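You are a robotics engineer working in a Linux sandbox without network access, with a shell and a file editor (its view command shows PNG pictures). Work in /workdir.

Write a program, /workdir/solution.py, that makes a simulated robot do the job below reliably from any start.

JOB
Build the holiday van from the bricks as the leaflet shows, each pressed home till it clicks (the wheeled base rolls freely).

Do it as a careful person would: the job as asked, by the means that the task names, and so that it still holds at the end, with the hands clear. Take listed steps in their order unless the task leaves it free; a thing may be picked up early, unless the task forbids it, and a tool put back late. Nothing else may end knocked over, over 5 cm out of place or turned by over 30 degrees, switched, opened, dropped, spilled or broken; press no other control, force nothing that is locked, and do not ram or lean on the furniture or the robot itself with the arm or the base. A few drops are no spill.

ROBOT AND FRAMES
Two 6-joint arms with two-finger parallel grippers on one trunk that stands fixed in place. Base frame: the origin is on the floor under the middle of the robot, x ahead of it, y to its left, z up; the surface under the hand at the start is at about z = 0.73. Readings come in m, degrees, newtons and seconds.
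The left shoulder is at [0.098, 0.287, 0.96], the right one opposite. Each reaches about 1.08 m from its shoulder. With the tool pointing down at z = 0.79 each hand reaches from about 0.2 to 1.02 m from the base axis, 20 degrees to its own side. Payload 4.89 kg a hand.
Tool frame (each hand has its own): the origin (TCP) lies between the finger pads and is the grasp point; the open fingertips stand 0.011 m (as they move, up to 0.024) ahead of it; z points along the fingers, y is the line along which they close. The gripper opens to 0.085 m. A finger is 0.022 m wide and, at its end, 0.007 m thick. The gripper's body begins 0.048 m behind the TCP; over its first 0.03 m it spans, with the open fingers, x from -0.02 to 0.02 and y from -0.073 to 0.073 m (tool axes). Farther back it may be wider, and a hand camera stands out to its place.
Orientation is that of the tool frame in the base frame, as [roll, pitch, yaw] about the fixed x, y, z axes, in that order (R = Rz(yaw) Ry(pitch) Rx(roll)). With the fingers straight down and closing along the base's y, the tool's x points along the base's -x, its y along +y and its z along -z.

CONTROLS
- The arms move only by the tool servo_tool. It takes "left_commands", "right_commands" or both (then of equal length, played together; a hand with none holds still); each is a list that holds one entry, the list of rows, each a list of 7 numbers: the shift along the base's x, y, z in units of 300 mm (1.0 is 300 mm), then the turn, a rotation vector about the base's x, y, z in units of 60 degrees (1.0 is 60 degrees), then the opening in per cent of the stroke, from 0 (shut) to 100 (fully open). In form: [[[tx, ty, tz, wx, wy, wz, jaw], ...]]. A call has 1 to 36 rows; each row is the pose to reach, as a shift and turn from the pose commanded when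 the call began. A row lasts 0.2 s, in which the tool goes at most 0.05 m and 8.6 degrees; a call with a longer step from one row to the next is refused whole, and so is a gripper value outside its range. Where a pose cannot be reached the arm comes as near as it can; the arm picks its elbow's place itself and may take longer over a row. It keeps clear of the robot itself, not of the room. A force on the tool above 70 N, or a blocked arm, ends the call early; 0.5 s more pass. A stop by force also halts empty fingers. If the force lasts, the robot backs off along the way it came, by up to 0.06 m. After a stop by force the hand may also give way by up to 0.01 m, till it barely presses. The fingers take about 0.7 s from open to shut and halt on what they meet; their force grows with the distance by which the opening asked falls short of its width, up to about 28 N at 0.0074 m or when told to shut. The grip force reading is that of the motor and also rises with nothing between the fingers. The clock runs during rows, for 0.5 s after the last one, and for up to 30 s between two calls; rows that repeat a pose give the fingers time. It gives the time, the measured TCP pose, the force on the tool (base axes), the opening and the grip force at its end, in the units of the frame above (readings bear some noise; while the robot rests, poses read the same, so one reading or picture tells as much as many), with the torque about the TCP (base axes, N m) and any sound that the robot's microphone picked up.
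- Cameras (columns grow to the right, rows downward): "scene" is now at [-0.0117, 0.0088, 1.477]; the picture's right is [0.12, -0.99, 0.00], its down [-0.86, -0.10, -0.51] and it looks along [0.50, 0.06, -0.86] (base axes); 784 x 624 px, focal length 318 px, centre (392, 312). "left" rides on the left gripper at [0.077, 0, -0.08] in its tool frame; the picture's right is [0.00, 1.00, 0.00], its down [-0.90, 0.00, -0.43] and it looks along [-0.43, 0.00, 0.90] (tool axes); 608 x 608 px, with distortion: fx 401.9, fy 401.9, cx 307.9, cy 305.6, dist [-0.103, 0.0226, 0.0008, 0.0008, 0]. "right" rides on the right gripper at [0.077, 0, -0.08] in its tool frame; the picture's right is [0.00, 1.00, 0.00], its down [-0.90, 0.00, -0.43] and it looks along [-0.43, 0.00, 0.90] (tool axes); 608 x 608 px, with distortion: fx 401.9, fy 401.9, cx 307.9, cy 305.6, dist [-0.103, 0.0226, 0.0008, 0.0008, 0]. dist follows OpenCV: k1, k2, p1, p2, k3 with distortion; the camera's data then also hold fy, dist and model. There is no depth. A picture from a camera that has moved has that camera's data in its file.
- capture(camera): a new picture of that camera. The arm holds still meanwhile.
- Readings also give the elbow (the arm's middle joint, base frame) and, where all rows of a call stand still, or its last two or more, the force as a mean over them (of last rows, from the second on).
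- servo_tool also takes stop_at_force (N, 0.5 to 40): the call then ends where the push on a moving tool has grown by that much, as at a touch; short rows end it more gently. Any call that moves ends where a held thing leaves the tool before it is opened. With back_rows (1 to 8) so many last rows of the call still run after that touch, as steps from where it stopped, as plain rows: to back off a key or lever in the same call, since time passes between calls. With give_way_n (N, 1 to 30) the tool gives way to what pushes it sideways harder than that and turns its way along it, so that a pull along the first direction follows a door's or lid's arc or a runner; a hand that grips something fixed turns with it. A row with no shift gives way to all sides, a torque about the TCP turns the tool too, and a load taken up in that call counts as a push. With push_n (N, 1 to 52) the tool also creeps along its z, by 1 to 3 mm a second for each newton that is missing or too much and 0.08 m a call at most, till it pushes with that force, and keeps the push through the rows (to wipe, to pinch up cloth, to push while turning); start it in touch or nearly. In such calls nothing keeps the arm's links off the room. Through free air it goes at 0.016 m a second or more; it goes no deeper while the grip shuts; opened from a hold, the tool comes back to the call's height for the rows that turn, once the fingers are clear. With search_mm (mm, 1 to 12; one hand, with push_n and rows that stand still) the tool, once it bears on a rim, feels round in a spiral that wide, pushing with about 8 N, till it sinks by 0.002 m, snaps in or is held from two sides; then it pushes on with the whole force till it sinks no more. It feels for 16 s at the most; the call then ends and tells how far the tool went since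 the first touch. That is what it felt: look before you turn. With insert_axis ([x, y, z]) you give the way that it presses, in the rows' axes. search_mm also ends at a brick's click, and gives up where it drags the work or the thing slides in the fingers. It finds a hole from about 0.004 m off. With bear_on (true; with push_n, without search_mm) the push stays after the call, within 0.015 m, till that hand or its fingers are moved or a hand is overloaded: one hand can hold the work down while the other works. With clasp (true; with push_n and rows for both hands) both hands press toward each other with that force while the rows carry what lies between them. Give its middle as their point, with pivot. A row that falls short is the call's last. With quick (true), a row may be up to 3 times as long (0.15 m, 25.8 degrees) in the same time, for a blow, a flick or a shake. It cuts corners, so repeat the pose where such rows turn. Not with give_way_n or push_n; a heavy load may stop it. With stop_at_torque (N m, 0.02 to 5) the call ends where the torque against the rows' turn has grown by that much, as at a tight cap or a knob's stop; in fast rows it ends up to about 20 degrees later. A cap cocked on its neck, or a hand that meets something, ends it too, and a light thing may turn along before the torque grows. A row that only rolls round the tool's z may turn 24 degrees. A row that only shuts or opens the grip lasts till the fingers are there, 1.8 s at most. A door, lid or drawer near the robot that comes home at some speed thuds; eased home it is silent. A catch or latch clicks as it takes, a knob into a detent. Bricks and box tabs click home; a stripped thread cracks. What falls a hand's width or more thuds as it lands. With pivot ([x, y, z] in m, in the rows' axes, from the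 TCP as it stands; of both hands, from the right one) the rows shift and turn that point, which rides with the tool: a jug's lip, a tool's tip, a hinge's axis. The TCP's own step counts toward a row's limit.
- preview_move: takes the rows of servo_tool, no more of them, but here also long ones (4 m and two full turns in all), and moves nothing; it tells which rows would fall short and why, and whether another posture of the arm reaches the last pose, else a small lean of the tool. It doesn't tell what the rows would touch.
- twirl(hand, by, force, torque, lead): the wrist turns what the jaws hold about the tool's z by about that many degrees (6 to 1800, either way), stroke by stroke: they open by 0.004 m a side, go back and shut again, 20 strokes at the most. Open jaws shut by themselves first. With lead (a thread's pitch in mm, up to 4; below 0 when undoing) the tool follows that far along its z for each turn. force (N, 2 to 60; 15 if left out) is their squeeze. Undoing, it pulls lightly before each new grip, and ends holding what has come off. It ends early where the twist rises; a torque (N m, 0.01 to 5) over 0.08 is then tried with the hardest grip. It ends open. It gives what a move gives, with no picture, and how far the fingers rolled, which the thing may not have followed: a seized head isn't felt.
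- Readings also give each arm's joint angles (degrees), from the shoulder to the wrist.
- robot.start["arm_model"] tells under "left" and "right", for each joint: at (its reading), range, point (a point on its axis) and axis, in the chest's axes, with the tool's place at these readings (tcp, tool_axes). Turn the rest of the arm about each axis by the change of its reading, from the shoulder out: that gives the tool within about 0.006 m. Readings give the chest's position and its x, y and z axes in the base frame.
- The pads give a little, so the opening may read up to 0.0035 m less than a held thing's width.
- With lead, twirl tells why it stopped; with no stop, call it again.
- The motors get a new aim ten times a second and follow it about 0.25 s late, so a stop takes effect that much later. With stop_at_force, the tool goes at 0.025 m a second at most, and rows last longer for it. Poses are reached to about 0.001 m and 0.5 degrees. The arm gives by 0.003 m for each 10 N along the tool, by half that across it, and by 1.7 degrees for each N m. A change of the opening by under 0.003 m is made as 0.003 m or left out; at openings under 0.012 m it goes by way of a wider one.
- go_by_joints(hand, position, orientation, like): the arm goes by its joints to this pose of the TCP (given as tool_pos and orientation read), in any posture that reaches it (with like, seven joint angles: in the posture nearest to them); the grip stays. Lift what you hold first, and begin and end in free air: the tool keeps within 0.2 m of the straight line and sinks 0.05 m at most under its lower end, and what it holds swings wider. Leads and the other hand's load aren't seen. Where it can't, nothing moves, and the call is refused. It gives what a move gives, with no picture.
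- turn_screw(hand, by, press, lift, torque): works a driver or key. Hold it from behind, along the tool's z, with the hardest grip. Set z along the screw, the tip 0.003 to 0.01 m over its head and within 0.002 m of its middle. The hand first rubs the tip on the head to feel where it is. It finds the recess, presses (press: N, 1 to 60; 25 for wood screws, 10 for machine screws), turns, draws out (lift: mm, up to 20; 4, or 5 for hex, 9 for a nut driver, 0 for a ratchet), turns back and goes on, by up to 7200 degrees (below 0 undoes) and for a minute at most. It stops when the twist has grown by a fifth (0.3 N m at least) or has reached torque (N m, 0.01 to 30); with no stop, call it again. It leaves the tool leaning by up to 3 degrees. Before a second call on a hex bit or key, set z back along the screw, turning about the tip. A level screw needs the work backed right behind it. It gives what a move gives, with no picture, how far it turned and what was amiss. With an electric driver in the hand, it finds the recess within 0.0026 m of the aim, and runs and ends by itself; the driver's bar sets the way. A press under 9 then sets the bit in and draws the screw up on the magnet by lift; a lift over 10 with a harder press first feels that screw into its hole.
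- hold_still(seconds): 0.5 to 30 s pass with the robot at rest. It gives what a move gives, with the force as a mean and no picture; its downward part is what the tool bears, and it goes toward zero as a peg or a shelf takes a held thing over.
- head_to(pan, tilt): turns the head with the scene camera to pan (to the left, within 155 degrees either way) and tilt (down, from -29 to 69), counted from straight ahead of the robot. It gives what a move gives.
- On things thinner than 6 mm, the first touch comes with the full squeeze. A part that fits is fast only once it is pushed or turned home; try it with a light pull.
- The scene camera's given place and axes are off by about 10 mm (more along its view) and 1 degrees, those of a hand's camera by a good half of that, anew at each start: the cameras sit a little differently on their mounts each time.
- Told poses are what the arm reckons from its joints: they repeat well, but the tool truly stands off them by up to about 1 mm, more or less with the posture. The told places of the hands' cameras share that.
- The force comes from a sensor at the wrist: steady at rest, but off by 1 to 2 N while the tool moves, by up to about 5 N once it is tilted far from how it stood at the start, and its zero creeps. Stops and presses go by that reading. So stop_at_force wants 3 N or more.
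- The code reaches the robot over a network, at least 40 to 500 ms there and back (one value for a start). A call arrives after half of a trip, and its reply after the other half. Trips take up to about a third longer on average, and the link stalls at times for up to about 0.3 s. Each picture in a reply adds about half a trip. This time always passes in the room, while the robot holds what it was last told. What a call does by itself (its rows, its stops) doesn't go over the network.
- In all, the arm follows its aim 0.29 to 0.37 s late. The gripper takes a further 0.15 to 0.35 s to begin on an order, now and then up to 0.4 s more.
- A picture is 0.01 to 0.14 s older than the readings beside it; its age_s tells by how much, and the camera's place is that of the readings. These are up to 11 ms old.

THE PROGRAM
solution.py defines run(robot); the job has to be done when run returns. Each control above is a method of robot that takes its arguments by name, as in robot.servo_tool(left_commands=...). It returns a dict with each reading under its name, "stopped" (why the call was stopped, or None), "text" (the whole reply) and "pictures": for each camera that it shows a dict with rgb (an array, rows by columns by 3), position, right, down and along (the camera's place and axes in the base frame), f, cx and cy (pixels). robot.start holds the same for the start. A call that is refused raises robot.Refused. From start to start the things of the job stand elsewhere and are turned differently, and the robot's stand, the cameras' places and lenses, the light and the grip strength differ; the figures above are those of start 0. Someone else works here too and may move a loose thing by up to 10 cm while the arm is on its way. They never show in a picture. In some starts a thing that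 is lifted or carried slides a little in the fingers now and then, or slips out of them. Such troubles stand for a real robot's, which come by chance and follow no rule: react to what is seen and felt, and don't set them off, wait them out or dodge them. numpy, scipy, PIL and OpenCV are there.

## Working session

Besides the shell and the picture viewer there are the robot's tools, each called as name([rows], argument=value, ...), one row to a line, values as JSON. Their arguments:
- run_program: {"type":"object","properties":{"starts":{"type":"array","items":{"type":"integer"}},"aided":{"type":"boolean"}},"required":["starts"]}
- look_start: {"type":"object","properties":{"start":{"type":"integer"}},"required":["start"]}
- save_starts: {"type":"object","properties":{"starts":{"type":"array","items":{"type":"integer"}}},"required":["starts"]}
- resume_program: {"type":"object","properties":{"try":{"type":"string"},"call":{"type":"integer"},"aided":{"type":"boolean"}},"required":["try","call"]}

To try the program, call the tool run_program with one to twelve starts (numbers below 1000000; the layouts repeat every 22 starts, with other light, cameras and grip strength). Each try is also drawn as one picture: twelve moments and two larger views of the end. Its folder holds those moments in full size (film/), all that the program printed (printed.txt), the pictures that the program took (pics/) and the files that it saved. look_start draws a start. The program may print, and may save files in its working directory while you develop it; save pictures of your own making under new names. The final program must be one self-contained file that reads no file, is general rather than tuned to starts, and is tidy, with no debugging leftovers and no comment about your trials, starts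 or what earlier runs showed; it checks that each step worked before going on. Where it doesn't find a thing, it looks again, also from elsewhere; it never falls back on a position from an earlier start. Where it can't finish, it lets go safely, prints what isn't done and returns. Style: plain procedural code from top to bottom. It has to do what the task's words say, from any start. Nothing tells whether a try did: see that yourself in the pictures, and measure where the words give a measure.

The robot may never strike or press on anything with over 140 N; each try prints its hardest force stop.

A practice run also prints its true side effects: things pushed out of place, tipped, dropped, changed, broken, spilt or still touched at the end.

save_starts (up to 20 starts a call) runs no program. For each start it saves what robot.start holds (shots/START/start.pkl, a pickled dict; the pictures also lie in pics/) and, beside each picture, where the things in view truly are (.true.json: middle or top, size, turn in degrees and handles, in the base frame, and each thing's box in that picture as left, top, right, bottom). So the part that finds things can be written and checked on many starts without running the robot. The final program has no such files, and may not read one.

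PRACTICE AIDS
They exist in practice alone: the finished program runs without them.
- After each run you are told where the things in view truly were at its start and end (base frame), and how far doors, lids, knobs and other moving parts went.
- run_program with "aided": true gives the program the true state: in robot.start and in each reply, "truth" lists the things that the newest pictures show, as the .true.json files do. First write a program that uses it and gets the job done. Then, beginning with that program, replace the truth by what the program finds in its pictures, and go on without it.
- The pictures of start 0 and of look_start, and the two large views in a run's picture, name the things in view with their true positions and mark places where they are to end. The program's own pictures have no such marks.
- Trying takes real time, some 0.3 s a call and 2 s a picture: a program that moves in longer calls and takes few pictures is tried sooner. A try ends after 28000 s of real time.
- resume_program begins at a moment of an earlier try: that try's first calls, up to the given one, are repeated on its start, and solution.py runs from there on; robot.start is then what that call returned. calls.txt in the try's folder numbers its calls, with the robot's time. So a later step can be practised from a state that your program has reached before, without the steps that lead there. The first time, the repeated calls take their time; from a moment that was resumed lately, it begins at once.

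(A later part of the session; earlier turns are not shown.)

```bash
cd /workdir && wc -l src/*.py && cat src/f_task.py
```

```text
  340 src/a_geom.py
  158 src/b_vision.py
  368 src/c_detect.py
  240 src/d_motion.py
  204 src/e_plan.py
  613 src/f_task.py
 1923 total


# ---------------------------------------------------------------- looking

def look(job, hand):
    reply = job["robot"].capture(camera=hand)
    listen(job, reply)
    view = make_view(reply["pictures"][hand], tool_pose(job, hand), job["now"][hand + "_opening"], job["fixes"][hand])
    if job["held"] is not None:
        view["hiding"].append(carry(view["tool"] @ job["held"]["grip"], 1.2 * MODELS[job["held"]["kind"]]["corners"]))
    return view


def look_from(job, hand, point, distance, yaw, lean=(0, 0, 0)):
    """A view of the point from about that pose, or None if the hand can't get there."""
    pose = viewpoint(job, hand, point, distance, yaw, lean)
    if pose is None:
        return None
    take_turn(job, hand)
    travel(job, hand, raised(job, hand, pose))
    return look(job, hand)


def see_board(job):
    """Finds the board with the head's camera, turning the head till it stands out."""
    found = []
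    for head in (None, (0, 55), (25, 50), (-25, 50), (0, 38)):
        if head is not None:
            job["now"] = job["robot"].head_to(pan=head[0], tilt=head[1])
        found.append(find_board([make_view(job["robot"].capture(camera="scene")["pictures"]["scene"])]))
        if found[-1][1] > 0.6:
            break
    job["board"], score = max(found, key=lambda one: one[1])
    return score > 0.45


def survey_views(job, round_):
    """Views that cover the board; later rounds look from other places."""
    across, yaw = ((-0.1, 0), (0.03, 0), (-0.05, 90), (-0.12, -70))[round_ % 4]
    for hand, along in (("left", 0.31), ("left", 0.1), ("right", -0.1), ("right", -0.31)):
        turned = heading(job["board"]) - yaw * np.sign(along)
        view = look_from(job, hand, carry(job["board"], (across, along, 0)), 0.29, turned)
        if view is not None:
            yield view


def track_van(job, view, radius=3 * MM, depth=3 * MM, blockers=(), spins=LEVEL):
    """Fits the van near where it was; the studs repeat, so the places one stud off are tried as well."""
    found = locate(view, MODELS["van"], job["van"]["pose"], radius, depth, blockers, spins)
    if found["support"] < 0.5 and radius < PITCH / 3:
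        return track_van(job, view, PITCH / 2, depth, blockers, spins)
    hops = [fit([view], MODELS["van"], found["pose"] @ frame(None, PITCH * np.array(hop)), blockers=blockers, spins=spins)
            for hop in ((1, 0, 0), (-1, 0, 0), (0, 1, 0), (0, -1, 0))]
    second, found = sorted([found] + hops, key=lambda one: one["support"])[-2:]
    if found["support"] < np.clip(second["support"] + 0.1, 0.38, 0.5) or angle(found["pose"][:3, 2], UP) > 4:
        return False
    job["van"] = dict(found, kind="van", pose=found["pose"] if spins is FREE else upright(found["pose"]))
    return True


def seek_van(job, hand):
    """Looks for the van from high up, round its last place first and then all over the board."""
    places = [] if job["van"] is None else [job["van"]["pose"][:3, 3]]
    places += list(carry(job["board"], [(x, y, 0) for x in (-0.03, 0.08) for y in (0.1, -0.12, 0.28, -0.28)]))
    for place, yaw in itertools.product(places, (0, 90)):
        view = look_from(job, hand, place, 0.27, heading(job["board"]) + yaw)
        found = [] if view is None else detect(view, job["board"], ["van"], 0.1)
        if found:
            before, job["van"] = job["van"], found[0]
            if track_van(job, view):
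                return True
            job["van"] = before
    return False


def calibrate(job, hand):
    """Works out how the hand's camera sits on its mount, from views of the base."""
    corners, ahead = MODELS["van"]["corners"], heading(job["board"])
    views, poses = [], []
    for yaw, lean in ((0, (0, 0, 0)), (0, (0, -22, 0)), (0, (22, 0, 0)), (0, (-22, 0, 0)), (75, (0, 0, 0)), (-75, (0, 0, 0))):
        centre = middle_of(job["van"])
        view = look_from(job, hand, centre, 0.08, ahead + yaw, job["board"][:3, :3] @ np.radians(lean))
        before = job["van"]
        if view is not None and track_van(job, view, 7.8 * MM, 12 * MM, spins=FREE):
            views.append(view)
            poses.append(job["van"]["pose"])
            job["van"] = before if len(views) > 1 else job["van"]
    if len(views) < 4:
        return False
    seen = [carry(inverse(view["camera"]) @ pose, corners) for view, pose in zip(views, poses)]

    def guess(x):
        return nudged(np.eye(4), x[:6], np.zeros(3)), nudged(poses[0], x[6:], poses[0][:3, 3])

    def misses(x):
        fix, base = guess(x)
        gaps = [carry(view["told"] @ fix, points) - carry(base, corners) for view, points in zip(views, seen)]
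        return np.r_[np.ravel(gaps), 0.02 * x[:6], 0.3 * (base[2, 3] - BOARD_Z)] / MM

    best = least_squares(misses, np.zeros(12), x_scale=MM)
    if np.sqrt(np.mean(best.fun ** 2)) > 0.6:
        return False
    job["fixes"][hand], base = guess(best.x)
    job["van"] = dict(job["van"], pose=upright(base))
    return True


def loose_kinds(job):
    return sorted({kind for _, kind, *_ in LEAFLET[len(job["built"]):]})


def gap_between(part, place):
    return np.linalg.norm((middle_of(part) - place)[:2])


def at_van(job, part):
    """Whether a loose part lies on the van or right beside it."""
    points = carry(inverse(job["van"]["pose"]) @ part["pose"], MODELS[part["kind"]]["skin"])
    return (np.abs(points[:, :2]) < MODELS["van"]["high"][:2] + 2 * MM).all(1).any()


def note_parts(job, found, sure):
    """Takes new sightings into the list of loose parts; only a sure one ousts an older one."""
    for part in found:
        same = [old for old in job["parts"] if gap_between(old, middle_of(part)) < 0.02]
        if sure(part, same) or not same:
            job["parts"] = [old for old in job["parts"] if all(old is not one for one in same)] + [part]


def survey(job, round_):
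    """Lists the loose parts anew."""
    views = list(survey_views(job, round_))
    if round_ == 0:
        board = refine_board(views, find_board(views)[0])["pose"]
        job["board"] = frame(board[:3, :3], (*board[:2, 3], BOARD_Z))
    job["parts"] = []
    for view in views:
        known = [job["van"]] + [part for part in job["parts"] if part["shown"] > 0.95 and part["support"] > 0.65]
        found = detect(view, job["board"], loose_kinds(job), 0.12 if round_ else 0.06, known)
        note_parts(job, found, lambda part, same: all(part["rating"] > old["rating"] for old in same))


def still_there(job, view, part, depth):
    """The part in a list, if its edges show about where it was, whatever glare makes of its colour; else an empty list."""
    van = [moved_solids(MODELS["van"]["bodies"], job["van"]["pose"])]
    again = dict(part, **locate(view, MODELS[part["kind"]], part["pose"], 4 * MM, depth, van))
    return [again] if again["support"] > 0.52 else []


def inspect(job, hand, part, yaw):
    """Looks at a part and its neighbours from close by; gives it as it is now, or None if it is gone."""
    place = middle_of(part)
    view = look_from(job, hand, place, 0.085, yaw)
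    if view is None:
        return None
    if gap_between(job["van"], place) < 0.15:
        track_van(job, view)
    job["parts"] = [old for old in job["parts"] if old is not part]
    found = still_there(job, view, part, 3 * MM) if at_van(job, part) else []
    if found:
        job["parts"] += found
        return found[0]
    found = detect(view, job["board"], loose_kinds(job), 0.12, [job["van"]], place, 0.1)
    if all(gap_between(one, place) > (0.07 if one["kind"] == part["kind"] else 0.025) for one in found):
        found += still_there(job, view, part, 6 * MM)
    central = [one for one in found if gap_between(one, place) < np.interp(one["shown"], (0.55, 0.6, 0.89, 0.9), (0, 0.025, 0.025, 0.085))]
    for one in central:
        free = fit([view], MODELS[one["kind"]], one["pose"])
        if free["support"] > one["support"] + 0.03:
            one.update(free)
        if angle(one["pose"][:3, 2], UP) < 3 and abs(one["pose"][2, 3] - BOARD_Z) < 3 * MM:
            one["pose"] = shifted(upright(one["pose"]), 0.7 * (BOARD_Z - one["pose"][2, 3]) * UP)
    note_parts(job, found, lambda one, same: any(one is other for other in central))
    return next((one for one in central if gap_between(one, place) < 0.025), None)


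def count_of(job, kind):
    return sum(part["kind"] == kind for part in job["parts"])


def missing_kinds(job):
    """The kinds of which fewer loose parts are known than the leaflet still needs."""
    needed = [kind for _, kind, *_ in LEAFLET[len(job["built"]):]]
    return [kind for kind in loose_kinds(job) if count_of(job, kind) < needed.count(kind)]


def search_round(job, kind, place):
    """Looks for a part that has gone missing at this place, from several sides; whether it was found."""
    count = count_of(job, kind)
    near_van = gap_between(job["van"], place) < 0.13
    centre = middle_of(job["van"]) if near_van else np.r_[place[:2], BOARD_Z]
    for distance, yaw in ((0.12, 0), (0.12, 120), (0.12, -120), (0.2, 60), (0.2, -60)):
        hand = hands_for(job, centre)[0]
        job["jaws"][hand] = STROKE
        view = look_from(job, hand, centre, distance, bearing(job, hand, centre) + yaw)
        if view is None:
            continue
        stray = near_van and track_van(job, view) and detect_stray(view, job["board"], job["van"]["pose"], kind)
        found = [stray] if stray else []
        note_parts(job, found + detect(view, job["board"], loose_kinds(job), 0.15, [job["van"]] + found, centre, 0.22),
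                   lambda part, same: False)
        if count_of(job, kind) > count:
            return True
    return False


def see_held(job, view, steady=False):
    """Fits the held part anew, as it may have slid between the pads or turned about their line.

    Close to the van too few of its edges show to tell its distance. There it is
    held steady: if that fits at all, it has only slid along the fingers.
    """
    held, tool = job["held"], view["tool"]
    model, pose = MODELS[held["kind"]], tool @ held["grip"]
    spins = [tool[:3, 1]] + [pose[:3, 2]] * (held["kind"] == "green")
    van = [moved_solids(MODELS["van"]["bodies"], job["van"]["pose"])]
    best = first = locate(view, model, pose, 3 * MM, 3 * MM, van, spins)
    for degrees in (0, 10, -10, 22, -22, 38, -38) if first["support"] < 0.56 else ():
        swung = nudged(pose, np.r_[0, 0, 0, np.radians(degrees) * tool[:3, 1]], carry(pose, model["middle"]))
        other = locate(view, model, swung, 9 * MM, 9 * MM, van, spins)
        centred = abs(carry(inverse(tool) @ other["pose"], model["middle"])[1]) < 1.5 * MM
        if centred and other["support"] > max(best["support"], first["support"] + 0.08):
            best = other
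    if best["support"] < 0.45:
        return False
    if steady:
        kept = fit([view], model, pose, blockers=van, spins=spins, shifts=tool[:3, 1:3].T)
        best = kept if kept["support"] > best["support"] - 0.14 else best
    held["grip"] = inverse(tool) @ best["pose"]
    return True


# ---------------------------------------------------------------- handling the parts

def still_held(job):
    held = job["held"]
    return abs(job["now"][held["hand"] + "_opening"] - held["width"]) < 4 * MM


def grasp(job, plan):
    """Takes the part as planned; False if the fingers met something or shut on nothing."""
    hand, tool, part = plan["hand"], plan["tool"], plan["part"]
    job["jaws"][hand] = plan["opening"]
    if travel(job, hand, backed(tool, APPROACH)):
        if follow(job, hand, [tool], 4 * MM, stop_at_force=6):
            job["held"] = {"hand": hand, "kind": part["kind"], "grip": plan["grip"], "width": plan["width"]}
            set_jaws(job, hand, plan["width"] - SQUEEZE)
            if still_held(job):
                job["parts"] = [other for other in job["parts"] if other is not part]
                return True
            job["held"] = None
            set_jaws(job, hand, plan["opening"])
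        follow(job, hand, [backed(tool, APPROACH)])
    job["spent"].append(tool)
    return False


def unload(job, hand):
    """Takes the force off without moving the tool."""
    if job["now"][hand + "_wrist_force"][2] > 3:
        follow(job, hand, [tool_pose(job, hand)], 3 * MM, loaded=True)


def release(job):
    """Opens the fingers and backs the hand off; gives the part as it was left."""
    held, job["held"] = job["held"], None
    hand, tool = held["hand"], tool_pose(job, held["hand"])
    unload(job, hand)
    set_jaws(job, hand, held["width"] + 12 * MM)
    follow(job, hand, [backed(tool, APPROACH)], 0.02)
    return {"kind": held["kind"], "pose": tool @ held["grip"], "shown": 0.0, "support": 0.0, "rating": 0.0}


def note_loss(job):
    """The part has left the fingers; it will be looked for below them."""
    held, job["held"] = job["held"], None
    print("The", held["kind"], "slipped out of the fingers.")
    job["lost"].append((held["kind"], tool_pose(job, held["hand"])[:3, 3]))


def set_down(job, down):
    """Carries the held part to the tool pose down, lowers it till it touches and lets go."""
    held = job["held"]
    hand, wanted = held["hand"], down @ held["grip"]
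    travel(job, hand, raised(job, hand, down))
    if still_held(job) and see_held(job, look(job, hand)):
        again = wanted @ inverse(held["grip"])
        points = carry(again, gripper_points(held["width"]))
        down = again if floor_room(job, points) > 0 and reaches(job, hand, again) else down
    down = shifted(down, UP * (BOARD_Z - lowest(held["kind"], down @ held["grip"])))
    room = max(floor_room(job, carry(down, gripper_points(held["width"]))), MM)
    if still_held(job) and follow(job, hand, [shifted(down, 4 * MM * UP)], 4 * MM, stop_at_force=5):
        follow(job, hand, [shifted(down, -room * UP)], 0.8 * MM, stop_at_force=3)
    if not still_held(job):
        note_loss(job)
    elif tool_pose(job, hand)[2, 3] > down[2, 3] + 8 * MM and len(job["blocked"]) < 4:
        job["blocked"].append(wanted[None, :3, 3])
        put_back(job)
    else:
        job["parts"].append(release(job))


def put_back(job):
    """Sets the held part down on a free spot, the way it hangs in the fingers or upright."""
    held = job["held"]
    hand, tool = held["hand"], tool_pose(job, held["hand"])
    part = {"kind": held["kind"], "pose": tool @ held["grip"]}
    spots = free_spots(job, part, hand, HANDS)
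    rest = np.eye(3) if angle(held["grip"][:3, 2], -UP) < 40 else part["pose"][:3, :3]
    down = plan_setting_down(job, part, hand, inverse(held["grip"]), rest, held["width"], spots)
    if down is None:
        down = frame(tool[:3, :3], spots[0] if spots else job["board"][:3, 3])
    set_down(job, down)


def side_rises(job, kind, seat):
    """How high the van's parts rise right behind the seat and right ahead of it."""
    rises = [0.0, 0.0]
    for other, place in job["built"]:
        dx, dy, dz = place[:3, 3] - seat[:3, 3]
        long, wide = (np.add(KINDS[kind][:2], KINDS[other][:2])) * PITCH / 2
        if abs(abs(dx) - long) < MM and abs(dy) < wide - MM:
            rises[int(dx > 0)] = max(rises[int(dx > 0)], dz + KINDS[other][2])
    return rises


def aim(job, seat, offset):
    """The tool's pose that puts the held part at this offset from its seat."""
    return job["van"]["pose"] @ shifted(seat, offset) @ inverse(job["held"]["grip"])


def over_seat(job, seat):
    """Where the held part is, from its seat."""
    held = job["held"]
    return (inverse(job["van"]["pose"] @ seat) @ tool_pose(job, held["hand"]) @ held["grip"])[:3, 3]


def measure(job, steady):
    """Finds the held part and the van in one picture; gives what is amiss, if anything."""
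    held = job["held"]
    if not still_held(job):
        return "it slipped out"
    view = look(job, held["hand"])
    if not see_held(job, view, steady) or angle(held["grip"][:3, 2], -UP) > 10:
        return "it sits askew in the fingers"
    load = moved_solids(MODELS[held["kind"]]["solids"], view["tool"] @ held["grip"])
    return None if track_van(job, view, blockers=[load]) else "the van has moved"


def line_up(job, seat, offset):
    """Moves the held part to the offset from its seat, again while the readings show it off to a side."""
    for enough in np.linspace(0.28, 0.5, 8) * MM:
        going = follow(job, job["held"]["hand"], [aim(job, seat, offset)], 3 * MM)
        if not going or np.linalg.norm((over_seat(job, seat) - offset)[:2]) < enough:
            break


def lower(job, hand, depth, stride, **options):
    return follow(job, hand, [shifted(job["aims"][hand], -depth * UP)], stride, **options)


def press(job, hand, force, gap=0.0):
    """Goes down by the gap and on till the arm's give makes about that force, which drops as the part sinks."""
    lower(job, hand, gap + GIVE * max(force - job["now"][hand + "_wrist_force"][2], 2), 1.4 * MM, loaded=True)


def bring_over(job, seat, rises):
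    """Carries the held part down to just over the studs or its lower neighbour; gives what is amiss, if anything."""
    hand = job["held"]["hand"]
    offset = np.array([1.5 * MM * np.sign(round(rises[0] - rises[1], 4)), 0, max(STUD, min(rises)) + HOVER])
    travel(job, hand, raised(job, hand, aim(job, seat, offset + 0.015 * UP)))
    amiss = measure(job, False)
    if amiss is None:
        goal = aim(job, seat, offset)
        follow(job, hand, [shifted(goal, UP * (tool_pose(job, hand)[2, 3] - goal[2, 3]))])
        follow(job, hand, [goal], 4 * MM, stop_at_force=5)
        if tool_pose(job, hand)[2, 3] > goal[2, 3] + 4 * MM:
            return "something is in its way"
    return amiss


def comes_free(job):
    """Lifts the held part a little; whether the van stays behind. If it doesn't, the part is lowered again."""
    held, van = job["held"], job["van"]
    hand, before = held["hand"], tool_pose(job, held["hand"])
    follow(job, hand, [shifted(before, 0.014 * UP)], 4 * MM)
    view = look(job, hand)
    load = moved_solids(MODELS[held["kind"]]["solids"], view["tool"] @ held["grip"])
    if not still_held(job) or track_van(job, view, blockers=[load]) and job["van"]["pose"][2, 3] < BOARD_Z + 3 * MM:
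        return True
    job["van"] = van
    follow(job, hand, [shifted(before, -3 * MM * UP)], 2 * MM, stop_at_force=5)
    return False


def put_on(job, seat):
    """Gets the held part onto its studs and presses as hard as the grip bears; gives what is amiss, if anything.

    A part that rides on the studs' rims can sit nearly as low as one that has
    caught. So one that doesn't sink is lifted a little: if it stays low, it has caught.
    """
    held = job["held"]
    hand, rises = held["hand"], side_rises(job, held["kind"], seat)
    amiss = bring_over(job, seat, rises)
    nudges = 0.45 * MM * np.array([(0, 0), (0, 0), (1, 0), (-1, 0), (0, 1), (0, -1), (2, 0), (-2, 0), (0, 0)])
    misses, force, pressed, caught, job["clicked"] = 0, 0, False, False, False
    while amiss is None and not job["clicked"]:
        amiss = measure(job, True)
        if force and still_held(job):
            amiss = None
        if amiss or job["clicked"]:
            break
        height = over_seat(job, seat)[2]
        rim = min(rises) if STUD < min(rises) < height + 2 * MM else STUD
        spent = force > 35 or force > 20 and job["now"][hand + "_wrist_force"][2] < force - 8
        caught = caught or height < (SUNK if force else CAUGHT)
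        if spent and caught:
            break
        if not spent and (caught or height < CAUGHT):
            force = max(force, 16) + 7
            press(job, hand, force)
        elif force or height < rim + 0.3 * HOVER and misses < len(nudges):
            misses, force = misses + 1, 0
            follow(job, hand, [shifted(tool_pose(job, hand), max(rim + HOVER - height, MM) * UP)], 3 * MM)
        elif misses >= len(nudges):
            amiss = "it doesn't go onto its studs"
        else:
            line_up(job, seat, np.r_[nudges[misses], rim + HOVER])
            if rim > STUD:
                lower(job, hand, over_seat(job, seat)[2] - STUD - HOVER, 2 * MM, stop_at_force=5)
                if over_seat(job, seat)[2] > rim - 3 * MM:
                    misses += 1
                    lower(job, hand, -HOVER, 3 * MM)
            elif still_held(job):
                force = 16
                press(job, hand, force, over_seat(job, seat)[2] - 2.7 * MM)
        pressed = pressed or force > 0
    unload(job, hand)
    if job["clicked"] or amiss and pressed and still_held(job) and not comes_free(job):
        return None
    return amiss


def push_home(job, hand, kind, seat):
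    """Presses a part that has caught on its studs with the shut fingertips; whether it clicks or lies on its seat.

    Once something has been heard to pop, a click may be that of another part, so the push goes on to the full force.
    """
    place = (-0.06 * seat[0, 3], 0, MODELS[kind]["high"][2] + tip_reach(0))
    home = max((job["van"]["pose"] @ seat @ frame(hanging(facing), place) for facing in (0, 180)),
               key=lambda pose: pose[:3, 0] @ tool_pose(job, hand)[:3, 0])
    set_jaws(job, hand, 0)
    if follow(job, hand, [backed(home, 0.02), backed(home, CAUGHT + 2 * MM)], 4 * MM, stop_at_force=6):
        for force in (18, 28, 38, 46, 54):
            if (job["popped"] or not job["clicked"]) and tool_pose(job, hand)[2, 3] > home[2, 3] - 3 * MM:
                press(job, hand, force)
    height = tool_pose(job, hand)[2, 3] - home[2, 3]
    unload(job, hand)
    follow(job, hand, [backed(home, 0.035)], 0.01)
    set_jaws(job, hand, 0.07)
    return job["clicked"] or abs(height) < 1.4 * MM


def check_seat(job, hand, kind, seat):
    """How the part just let go sits: its pose relative to its seat, or None if it isn't seen."""
    view = look(job, hand)
    guess = job["van"]["pose"] @ seat
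    if not track_van(job, view, blockers=[moved_solids(MODELS[kind]["solids"], guess)]):
        return None
    van = moved_solids(MODELS["van"]["bodies"], job["van"]["pose"])
    found = locate(view, MODELS[kind], job["van"]["pose"] @ shifted(seat, MM * UP), 3 * MM, 3 * MM, [van])
    return inverse(job["van"]["pose"] @ seat) @ found["pose"] if found["support"] > 0.5 else None


def next_part(job, kind, tried):
    """The part to see to next: one that lies on the van, else the handiest of this kind; or None."""
    def trouble(part):
        return (angle(part["pose"][:3, 2], UP) + 100 * gap_between(part, middle_of(job["van"])) +
                40 * sum(gap_between(part, place) < 0.02 for place in tried))

    strays = [part for part in job["parts"] if middle_of(part)[2] > BOARD_Z + DECK and at_van(job, part)]
    return min(strays or [part for part in job["parts"] if part["kind"] == kind], key=trouble, default=None)


def fetch(job, kind, seat):
    """Gets a part of this kind into a hand, held so that it can be pressed on."""
    rounds, turns = itertools.count(1), itertools.cycle((0, 0, 70, -70, 130, -130))
    aside, tried = next(turns), []
    for _ in range(30):
        while job["lost"]:
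            search_round(job, *job["lost"].pop())
        part = next_part(job, kind, tried)
        if part is None:
            round_ = next(rounds)
            if round_ > 4:
                return False
            survey(job, round_)
            if next_part(job, kind, tried) is None:
                search_round(job, kind, middle_of(job["van"]))
            continue
        tried.append(middle_of(part))
        plan = plan_for(job, part, kind, seat)
        target = plan["part"] if plan else part
        hand = plan["hand"] if plan else hands_for(job, middle_of(part))[len(tried) % 3 == 0]
        ahead = bearing(job, hand, middle_of(target))
        seen = inspect(job, hand, target, lean_and_yaw(plan["tool"], ahead)[1] + aside if plan else ahead + aside)
        aside = next(turns) if seen is None or plan is None else 0
        if seen is None and at_van(job, target):
            job["lost"].append((target["kind"], middle_of(target)))
        if seen is None or seen["kind"] != target["kind"]:
            continue
        for _ in range(12):
            plan = plan_for(job, seen, kind, seat) if target is part else plan_tidying(job, seen, HANDS)
            apt = plan is not None and plan["hand"] == hand and plan["part"] is seen
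            if not apt or all(gets_to(job, hand, pose) for pose in (plan["tool"], plan["down"]) if pose is not None):
                break
        if not apt or not grasp(job, plan):
            continue
        if plan["down"] is None:
            return True
        job["spent"].append(plan["tool"])
        set_down(job, plan["down"])
    return False


def finish(job, hand, kind, seat):
    """Checks the part that the fingers have left at its seat and pushes it home if need be; whether it is on."""
    sits = check_seat(job, hand, kind, seat)
    if job["clicked"] and not job["popped"]:
        return True
    there = job["clicked"] or sits is None or np.abs(sits[:2, 3]).max() < 3.5 * MM
    return there and push_home(job, hand, kind, seat)


def build(job, kind, seat):
    """Puts one part of the leaflet on the van."""
    for _ in range(8):
        if job["held"] is None and not fetch(job, kind, seat):
            return False
        hand = job["held"]["hand"]
        amiss = put_on(job, seat)
        if amiss is None:
            release(job)
            if finish(job, hand, kind, seat):
                MODELS["van"] = joined(MODELS["van"], kind, seat)
                job["built"].append((kind, seat))
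                return True
            job["lost"].append((kind, middle_of(job["van"])))
        elif not still_held(job):
            note_loss(job)
        elif amiss == "the van has moved":
            if not seek_van(job, hand):
                return False
        else:
            print("The %s isn't on yet: %s." % (kind, amiss))
            put_back(job)
            if amiss == "something is in its way":
                job["lost"] += [(other, middle_of(job["van"])) for other in missing_kinds(job)]
    return False


def prepare(job):
    """Finds the board and the base, checks the cameras and lists the parts; gives what is amiss, if anything."""
    for hand in HANDS:
        park(job, hand)
    if not see_board(job):
        return "the board wasn't found"
    for hand in HANDS:
        for attempt in range(4):
            if (job["van"] is not None and attempt == 0 or seek_van(job, hand)) and calibrate(job, hand):
                break
        else:
            return "the base wasn't found"
    if job["van"]["pose"][:3, 0] @ job["board"][:3, 1] > 0:  # both ends are alike; the leaflet has the front to the right
        job["van"]["pose"] = job["van"]["pose"] @ frame(turn("z", 180))
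    survey(job, 0)
    return None


def new_job(robot):
    """All that the program keeps count of."""
    start = robot.start
    MODELS["van"] = build_model("van")
    job = {"robot": robot, "now": start, "arms": start["arm_model"],
           "chest": frame(np.transpose(start["chest axes"]), start["chest position"]),
           "jaws": dict.fromkeys(HANDS, STROKE), "fixes": dict.fromkeys(HANDS), "barred": {hand: [] for hand in HANDS},
           "board": None, "van": None, "held": None, "clicked": False, "popped": False,
           "parts": [], "built": [], "lost": [], "spent": [], "blocked": []}
    job["aims"] = {hand: tool_pose(job, hand) for hand in HANDS}
    job["parked"] = {hand: np.vstack(arm_links(job, hand, joint_angles(job, hand, frame(DOWN, PARKS[hand])))) for hand in HANDS}
    return job


def build_van(job):
    """Goes through the leaflet; gives what is amiss, if anything."""
    amiss = prepare(job)
    for step, kind, ahead, left, height in LEAFLET:
        if amiss is None and not build(job, kind, frame(None, (ahead * PITCH, left * PITCH, DECK + height))):
            amiss = "the %s of step %d and all after it aren't on" % (kind, step)
    return amiss


def run(robot):
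    job = new_job(robot)
    try:
        amiss = build_van(job)
    except robot.Refused as refusal:
        amiss = "a move was refused (%s) with %d of %d parts on" % (refusal, len(job["built"]), len(LEAFLET))
    print("The van is built." if amiss is None else "Not done: %s." % amiss)
    if job["held"] is not None:
        put_back(job)
    for hand in HANDS:
        park(job, hand)
```

```bash
cd /workdir && cat src/d_motion.py && cat mk.sh ed.py devtail.py
```

```text
# ---------------------------------------------------------------- moving the arms

def tool_pose(job, hand):
    now = job["now"]
    return frame(Rotation.from_euler("xyz", now[hand + "_orientation"], degrees=True).as_matrix(), now[hand + "_tool_pos"])


def arm_chain(job, hand, angles):
    """The tool's pose and the joints' places and axes at these joint angles."""
    arm, move = job["arms"][hand], job["chest"]
    places, axes = [], []
    for at, point, axis, value in zip(arm["at"], arm["point"], arm["axis"], angles):
        places.append(carry(move, point))
        axes.append(move[:3, :3] @ axis)
        spin = turn(axis, value - at)
        move = move @ frame(spin, point - spin @ point)
    return move @ frame(np.transpose(arm["tool_axes"]), arm["tcp"]), np.array(places), np.array(axes)


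def shoulder(job, hand):
    return carry(job["chest"], job["arms"][hand]["point"][0])


def bearing(job, hand, point):
    """The direction in which the point lies from the hand's shoulder."""
    way = point - shoulder(job, hand)
    return np.degrees(np.arctan2(way[1], way[0]))


def lean_and_yaw(pose, about=0.0):
    """A tool's orientation as a lean (rotation vector) after a yaw within a half turn of about."""
    lean = least_turn(-UP, pose[:3, 2])
    return rotvec(lean), about + (heading(lean.T @ pose[:3, :3] @ DOWN) - about + 180) % 360 - 180


def hanging(yaw, lean=(0, 0, 0)):
    return cv2.Rodrigues(np.array(lean, float))[0] @ turn("z", yaw) @ DOWN


def sense(job, hand):
    """Which way the arm's first and last joints count; one arm mirrors the other."""
    return np.sign(job["arms"][hand]["axis"][0][2])


def joint_angles(job, hand, pose):
    """The joint angles that put the tool at the pose, elbow up, or None."""
    arm, way = job["arms"][hand], sense(job, hand)
    angles, (low, high) = np.array(arm["at"], float), np.transpose(arm["range"])
    swing = bearing(job, hand, pose[:3, 3] - 0.24 * pose[:3, 2]) - bearing(job, hand, carry(job["chest"], arm["tcp"]))
    angles[0] += way * swing
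    angles[6] = angles[0] - way * lean_and_yaw(pose, way * angles[0])[1]
    for _ in range(20):
        tool, places, axes = arm_chain(job, hand, angles)
        miss = np.r_[pose[:3, 3] - tool[:3, 3], 0.3 * rotvec(pose[:3, :3] @ tool[:3, :3].T)]
        if np.linalg.norm(miss) < MM:
            return angles if ((angles >= low + 3) & (angles <= high - 3) | (low == high)).all() else None
        slopes = np.c_[np.cross(axes, tool[:3, 3] - places), 0.3 * axes]
        step = np.degrees(slopes @ np.linalg.solve(slopes.T @ slopes + 1e-4 * np.eye(6), miss))
        angles += step * min(1, 25 / np.abs(step).max())
        angles[3] = max(angles[3], 5)
    return None


def arm_links(job, hand, angles):
    """Points along each of the arm's links: mount, shoulder, upper arm, forearm, two of the wrist, hand."""
    tool, places, _ = arm_chain(job, hand, angles)
    joints = np.r_[[places[0] - 0.15 * UP], places[[0, 1, 3, 4, 5, 6]], [tool[:3, 3]]]
    return np.linspace(joints[:-1], joints[1:], 8, axis=1)


def wrist_and_camera(pose):
    return carry(pose, [(0, 0, -0.242), (0.085, 0, -0.1)])


def apart(a, b):
    """How far the wrist or the camera moves between two poses of the tool."""
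    return np.linalg.norm(wrist_and_camera(a) - wrist_and_camera(b), axis=1).max()


def reaches(job, hand, pose, bend=22):
    """Whether the arm gets there with the elbow bent and its links clear of all things and of the other arm.

    The wrist has to stay about over the board: a wall stands close to its right
    end, and a chest of drawers behind its left end.
    """
    if any(apart(pose, barred) < 0.04 for barred in job["barred"][hand]):
        return False
    angles = joint_angles(job, hand, pose)
    if angles is None or angles[3] < bend or not 20 < angles[5] < 160:
        return False
    links = arm_links(job, hand, angles)
    outer = np.r_[links[4:6, 0], wrist_and_camera(pose)]
    x, y, z = carry(inverse(job["board"]), outer).T
    inside = (x < 0.2) & (y > -0.525) & (y < 0.61) & (x + y < 0.7) & ((x < 0.11) | (y < 0.37) | (z > 0.29))
    high = z[:3] > 0.045 + np.array([clear_height(job, place) for place in outer[:3]]) - BOARD_Z
    return inside.all() and high.all() and cdist(np.vstack(links[3:]), job["parked"][HANDS[hand == "left"]]).min() > 0.18


def clear_height(job, place):
    """The height from which on nothing on the board is in the way near this place."""
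    height = BOARD_Z + 0.065
    if job["van"] is None:
        return height + 0.06
    gap = np.linalg.norm((place - job["van"]["pose"][:3, 3])[:2])
    return max(height, np.interp(gap, (0.22, 0.3), (BOARD_Z + MODELS["van"]["high"][2] + 0.018, height)))


def raised(job, hand, pose):
    """The pose, lifted till the gripper and its load are clear of all things."""
    points = gripper_points(job["now"][hand + "_opening"])
    if job["held"] is not None and job["held"]["hand"] == hand:
        points = np.r_[points, carry(job["held"]["grip"], MODELS[job["held"]["kind"]]["corners"])]
    return shifted(pose, UP * max(0, clear_height(job, pose[:3, 3]) - carry(pose, points)[:, 2].min()))


def listen(job, reply):
    """Counts the clicks of parts that go home, less the pops of parts that come loose."""
    for line in reply.get("text", "").splitlines():
        if line.startswith("heard"):
            job["clicks"] += line.count("click") - line.count("pop")
            job["popped"] |= "pop" in line


def commands(job, hand, poses, start):
    """The rows that run the tool through the poses, counted from the pose start."""
    steps = np.array([step_between(start, pose) for pose in poses]) / np.repeat([0.3, np.radians(60)], 3)
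    jaws = float(np.clip(100 * job["jaws"][hand] / STROKE, 0, 100))
    return {hand + "_commands": [[step + [jaws] for step in steps.tolist()]]}


def servo(job, hand, poses, start, **options):
    """One call that runs the tool through the poses; False if it was stopped."""
    job["now"] = job["robot"].servo_tool(**commands(job, hand, poses, start), **options)
    listen(job, job["now"])
    return not job["now"]["stopped"]


def follow(job, hand, poses, stride=0.04, loaded=False, **options):
    """Moves the tool straight from pose to pose; False if it was stopped or fell well short on the way.

    The tool stands a little off the arm's aim, anew after each move, and far off it
    when loaded. So the aim is kept count of, and only drawn toward the readings.
    """
    path = [job["aims"][hand]]
    for pose in poses:
        last = path[-1]
        step = step_between(last, pose)
        count = int(np.ceil(max(np.linalg.norm(step[:3]) / stride, np.degrees(np.linalg.norm(step[3:])) / 7.1) - 1e-4))
        path += [nudged(last, step * (i + 1) / count, last[:3, 3]) for i in range(count)]
    path.append(path[-1])
    going = True
    while going and len(path) > 1:
        turned = [np.degrees(np.linalg.norm(step_between(path[0], pose)[3:])) for pose in path[:37]]
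        end = next((i for i, degrees in enumerate(turned) if degrees > 115), len(turned) - 1)
        going = servo(job, hand, path[1:end + 1], path[0], **options)
        path = path[end:]
        miss = step_between(path[0], tool_pose(job, hand))
        going = going and (loaded or np.linalg.norm(miss[:3]) < 0.01 and np.linalg.norm(miss[3:]) < np.radians(6))
    share = 0 if going and loaded else 0.4 if going and np.linalg.norm(miss[:3]) < 1.5 * MM else 1
    job["aims"][hand] = nudged(path[0], share * miss, path[0][:3, 3])
    return going


def way_to(job, hand, goal):
    """The poses by which the tool goes up, over the things on the board and down to the goal."""
    start, angles = tool_pose(job, hand), job["now"][hand + "_joint angles"]
    aim = joint_angles(job, hand, goal)
    lean0, yaw0 = lean_and_yaw(start, sense(job, hand) * (angles[0] - angles[6]))
    lean1, yaw1 = lean_and_yaw(goal, bearing(job, hand, goal[:3, 3]) if aim is None else sense(job, hand) * (aim[0] - aim[6]))
    count = 1 + int(max(np.linalg.norm(goal[:3, 3] - start[:3, 3]) / 0.035,
                        (abs(yaw1 - yaw0) + np.degrees(np.linalg.norm(lean1 - lean0))) / 7))
    return [raised(job, hand, frame(hanging(yaw0 + share * (yaw1 - yaw0), lean0 + share * (lean1 - lean0)),
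                                    start[:3, 3] + share * (goal[:3, 3] - start[:3, 3])))
            for share in np.linspace(0, 1, count + 1)] + [goal]


def gets_to(job, hand, goal):
    """Asks the robot whether the tool gets to the goal and a little lower; if not, the goal is barred from then on."""
    way = way_to(job, hand, goal)
    poses = way[:-1][::1 + len(way) // 24] + [goal, shifted(goal, -4 * MM * UP)]
    preview = job["robot"].preview_move(**commands(job, hand, poses, job["aims"][hand]))
    listen(job, preview)
    if "fall short" in preview["text"]:
        job["barred"][hand].append(goal)
    return "fall short" not in preview["text"]


def travel(job, hand, goal, detour=True):
    """Moves the tool to the goal; one near which the arm is blocked or falls short is barred from then on."""
    way = way_to(job, hand, goal)
    follow(job, hand, way)
    here, stopped = tool_pose(job, hand), job["now"]["stopped"]
    gaps = [apart(here, pose) for pose in way]
    if stopped:
        if "blocked" in stopped:
            follow(job, hand, way[:max(np.argmin(gaps), 1)][:-3:-1])
            job["barred"][hand] += [goal] if gaps[-1] < gaps[0] else []
        return False
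    if gaps[-1] > 0.06 and detour:
        outward = 0.06 * unit((here[:3, 3] - shoulder(job, hand)) * (1, 1, 0))
        clear = frame(least_turn(here[:3, 2], -UP) @ here[:3, :3], here[:3, 3] + outward)
        follow(job, hand, way_to(job, hand, raised(job, hand, clear)))
        return not job["now"]["stopped"] and travel(job, hand, goal, False)
    if 1.5 * MM < np.linalg.norm(here[:3, 3] - goal[:3, 3]) < 0.03:
        follow(job, hand, [goal])
    miss = step_between(tool_pose(job, hand), goal)
    if np.linalg.norm(miss[:3]) > 3 * MM or np.linalg.norm(miss[3:]) > np.radians(3):
        job["barred"][hand].append(goal)
        return False
    return True


def set_jaws(job, hand, opening):
    """Opens or shuts the fingers on the spot."""
    job["jaws"][hand] = opening
    follow(job, hand, [], loaded=True)


def park(job, hand):
    goal = frame(DOWN, PARKS[hand])
    if np.linalg.norm(tool_pose(job, hand)[:3, 3] - PARKS[hand]) > 0.02:
        travel(job, hand, goal)


def take_turn(job, hand):
    """Gets the other hand out of this one's way."""
    park(job, HANDS[hand == "left"])


def viewpoint(job, hand, point, distance, yaw, lean=(0, 0, 0)):
    """A pose that aims the tool at the point, leaning to or from the shoulder as far as the reach asks, or None."""
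    home = unit((shoulder(job, hand) - point) * (1, 1, 0))
    for extra in sorted(range(-30, 35, 5), key=abs):
        rotation = turn(np.cross(UP, home), extra) @ hanging(yaw, lean)
        pose = frame(rotation, point - distance * rotation[:, 2])
        if reaches(job, hand, pose):
            return pose
    return None
#!/bin/bash
# mk.sh [limit] : dev build ; mk.sh final : clean build
cd /workdir; cat src/[a-z]_*.py > solution.py
if [ "$1" != final ]; then cat devtail.py >> solution.py; echo "_LIMIT = ${1:-99}" >> solution.py; fi
python3 -m py_compile solution.py && wc -l solution.py
def sub(path, a, b, new):
    s=open(path).read(); i=s.index(a); j=s.index(b,i) if b else len(s); open(path,'w').write(s[:i]+new+s[j:])
def rep(path, a, b, n=1):
    s=open(path).read(); assert s.count(a)==n or n==0 and s.count(a),(a,s.count(a)); open(path,'w').write(s.replace(a,b))
A,B,C,D,E,F,T='src/a_geom.py','src/b_vision.py','src/c_detect.py','src/d_motion.py','src/e_plan.py','src/f_task.py','devtail.py'


# ======== dev harness
import time as _t, pickle as _pk, traceback as _tb, os as _os
np.set_printoptions(precision=2, suppress=True, linewidth=200)
_L = open('log.txt', 'a'); _T0 = _t.time(); _depth = [0]; _J = {}; _calls = [0]; _views = []
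def _log(*a):
    print('%4d %3d ' % (_t.time() - _T0, _calls[0]) + ' ' * _depth[0], *a, file=_L, flush=True)
def _p(pose): return '[%.1f %.1f %.1f y%.1f t%.1f]' % (*(pose[:3, 3] * 1000), heading(pose), min(angle(pose[:3, 2], UP), 999))
def _s(x):
    if isinstance(x, np.ndarray): return _p(x) if x.shape == (4, 4) else str(np.round(x * 1000, 1))
    if isinstance(x, dict):
        if 'robot' in x: return ''
        if 'rgb' in x: return 'view%d' % x.get('n', -1)
        if 'tool' in x and 'part' in x: return '<%s %s tool%s w%.0f/%.0f %s>' % (x['hand'], x['part']['kind'], _p(x['tool']), x['width'] * 1e3, x['opening'] * 1e3, 'BUILD' if x['down'] is None else 'down' + _p(x['down']) + _p(x['down'] @ x['grip']))
        if 'pose' in x: return '%s%s s%.2f/%.2f r%.0f' % (x.get('kind', ''), _p(x['pose']), x.get('support', 0), x.get('shown', 0), x.get('rating', 0))
        return 'dict'
    if isinstance(x, (list, tuple)): return '(' + ', '.join(_s(i) for i in x) + ')'
    if isinstance(x, float): return '%.4g' % x
    return str(x)
def _wrap(name, after=None, enter=True):
    f = globals()[name]
    def g(*a, **k):
        if enter: _log('>', name, _s([x for x in a if not (isinstance(x, dict) and 'robot' in x)]))
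        _depth[0] += 1
        try: r = f(*a, **k)
        finally: _depth[0] -= 1
        if not enter or r is not None or after: _log('<' if enter else '=', name, _s(r), after(*a) if after else '')
        return r
    globals()[name] = g
_servo0, _look0, _build0 = servo, look, build
def servo(job, hand, poses, start, **o):
    ok = _servo0(job, hand, poses, start, **o); _calls[0] += 1; r = job['now']
    heard = [l for l in r['text'].split('\n') if 'heard' in l]
    tool = tool_pose(job, hand); err = (tool[:3, 3] - poses[-1][:3, 3]) * 1000 if np.any(start != np.eye(4)) else ''
    heard += [l[:200].split('can:')[-1] for l in r['text'].split('\n') if 'out of reach' in l]
    _log('.', hand[0], len(poses), o or '', _p(tool), err, 'F', r[hand + '_wrist_force'], 'w%.1f' % (r[hand + '_opening'] * 1000), 't%.0f' % r['time_s'], *heard, ('STOP ' + str(r['stopped'])) if r['stopped'] else '')
    return ok
_listen0 = listen
def listen(job, reply):
    if 'time_s' not in reply or 'pictures' in reply and 'left_opening' not in reply:
        if len(_views) == 3 or 'heard' in reply.get('text', ''): _log('CAPTURE heard?', list(reply), reply.get('text', '')[:300].replace('\n', '|'))
    _listen0(job, reply)
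def look(job, hand):
    v = _look0(job, hand); _calls[0] += 1 + (not _views); v['n'] = len(_views); _views.append(1)
    _pk.dump(dict({k: v[k] for k in v if k not in ('dx', 'dy', 'light', 'rgb', 'valid')}, rgb=v['rgb'].astype(np.uint8), job={k: job[k] for k in job if k not in ('robot', 'now')}, now={k: x for k, x in job['now'].items() if k != 'pictures'}), open('view%03d.pkl' % v['n'], 'wb'))
    _log('look', hand, 'view%d' % v['n']); return v
def build(job, kind, seat):
    _pk.dump(({k: job[k] for k in job if k not in ('robot', 'now')}, MODELS['van']), open('state%02d.pkl' % len(job['built']), 'wb'))
    _log('#### BUILD', len(job['built']), kind); _J['job'] = job; _J['seat'] = seat
    if len(job['built']) >= _LIMIT: return False
    return _build0(job, kind, seat)
for _n in ('see_board', 'seek_van', 'inspect', 'grasp', 'set_down', 'put_back', 'put_on', 'push_home', 'note_loss', 'fetch', 'search_round'): _wrap(_n)
_wrap('calibrate', lambda job, hand: '' if job['fixes'][hand] is None else _p(job['fixes'][hand]) + _p(job['van']['pose']))
_wrap('survey', lambda job, r: _p(job['board']) + ' n=%d\n     ' % len(job['parts']) + '\n     '.join(_s(p) for p in job['parts']))
_wrap('track_van', lambda job, *a: _s(job['van']), False)
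_wrap('measure', lambda job, s: _p(inverse(job['van']['pose'] @ _J['seat']) @ tool_pose(job, job['held']['hand']) @ job['held']['grip']), False)
_wrap('see_held', lambda job, *a: _p(job['held']['grip']), False)
for _n in ('plan_for', 'detect', 'check_seat', 'detect_stray'): _wrap(_n, None, False)
_run0 = run
def run(robot):
    try: _run0(robot)
    except Exception: _log(_tb.format_exc()); print(_tb.format_exc()[-600:])
    _log('END'); print('built', len(_J['job']['built']) if _J else 0, end=' '); import resource; print('real %.0f s, %d calls, cpu %.0f s, %d MB' % (_t.time() - _T0, _calls[0], _t.process_time(), resource.getrusage(0).ru_maxrss / 1024))
```

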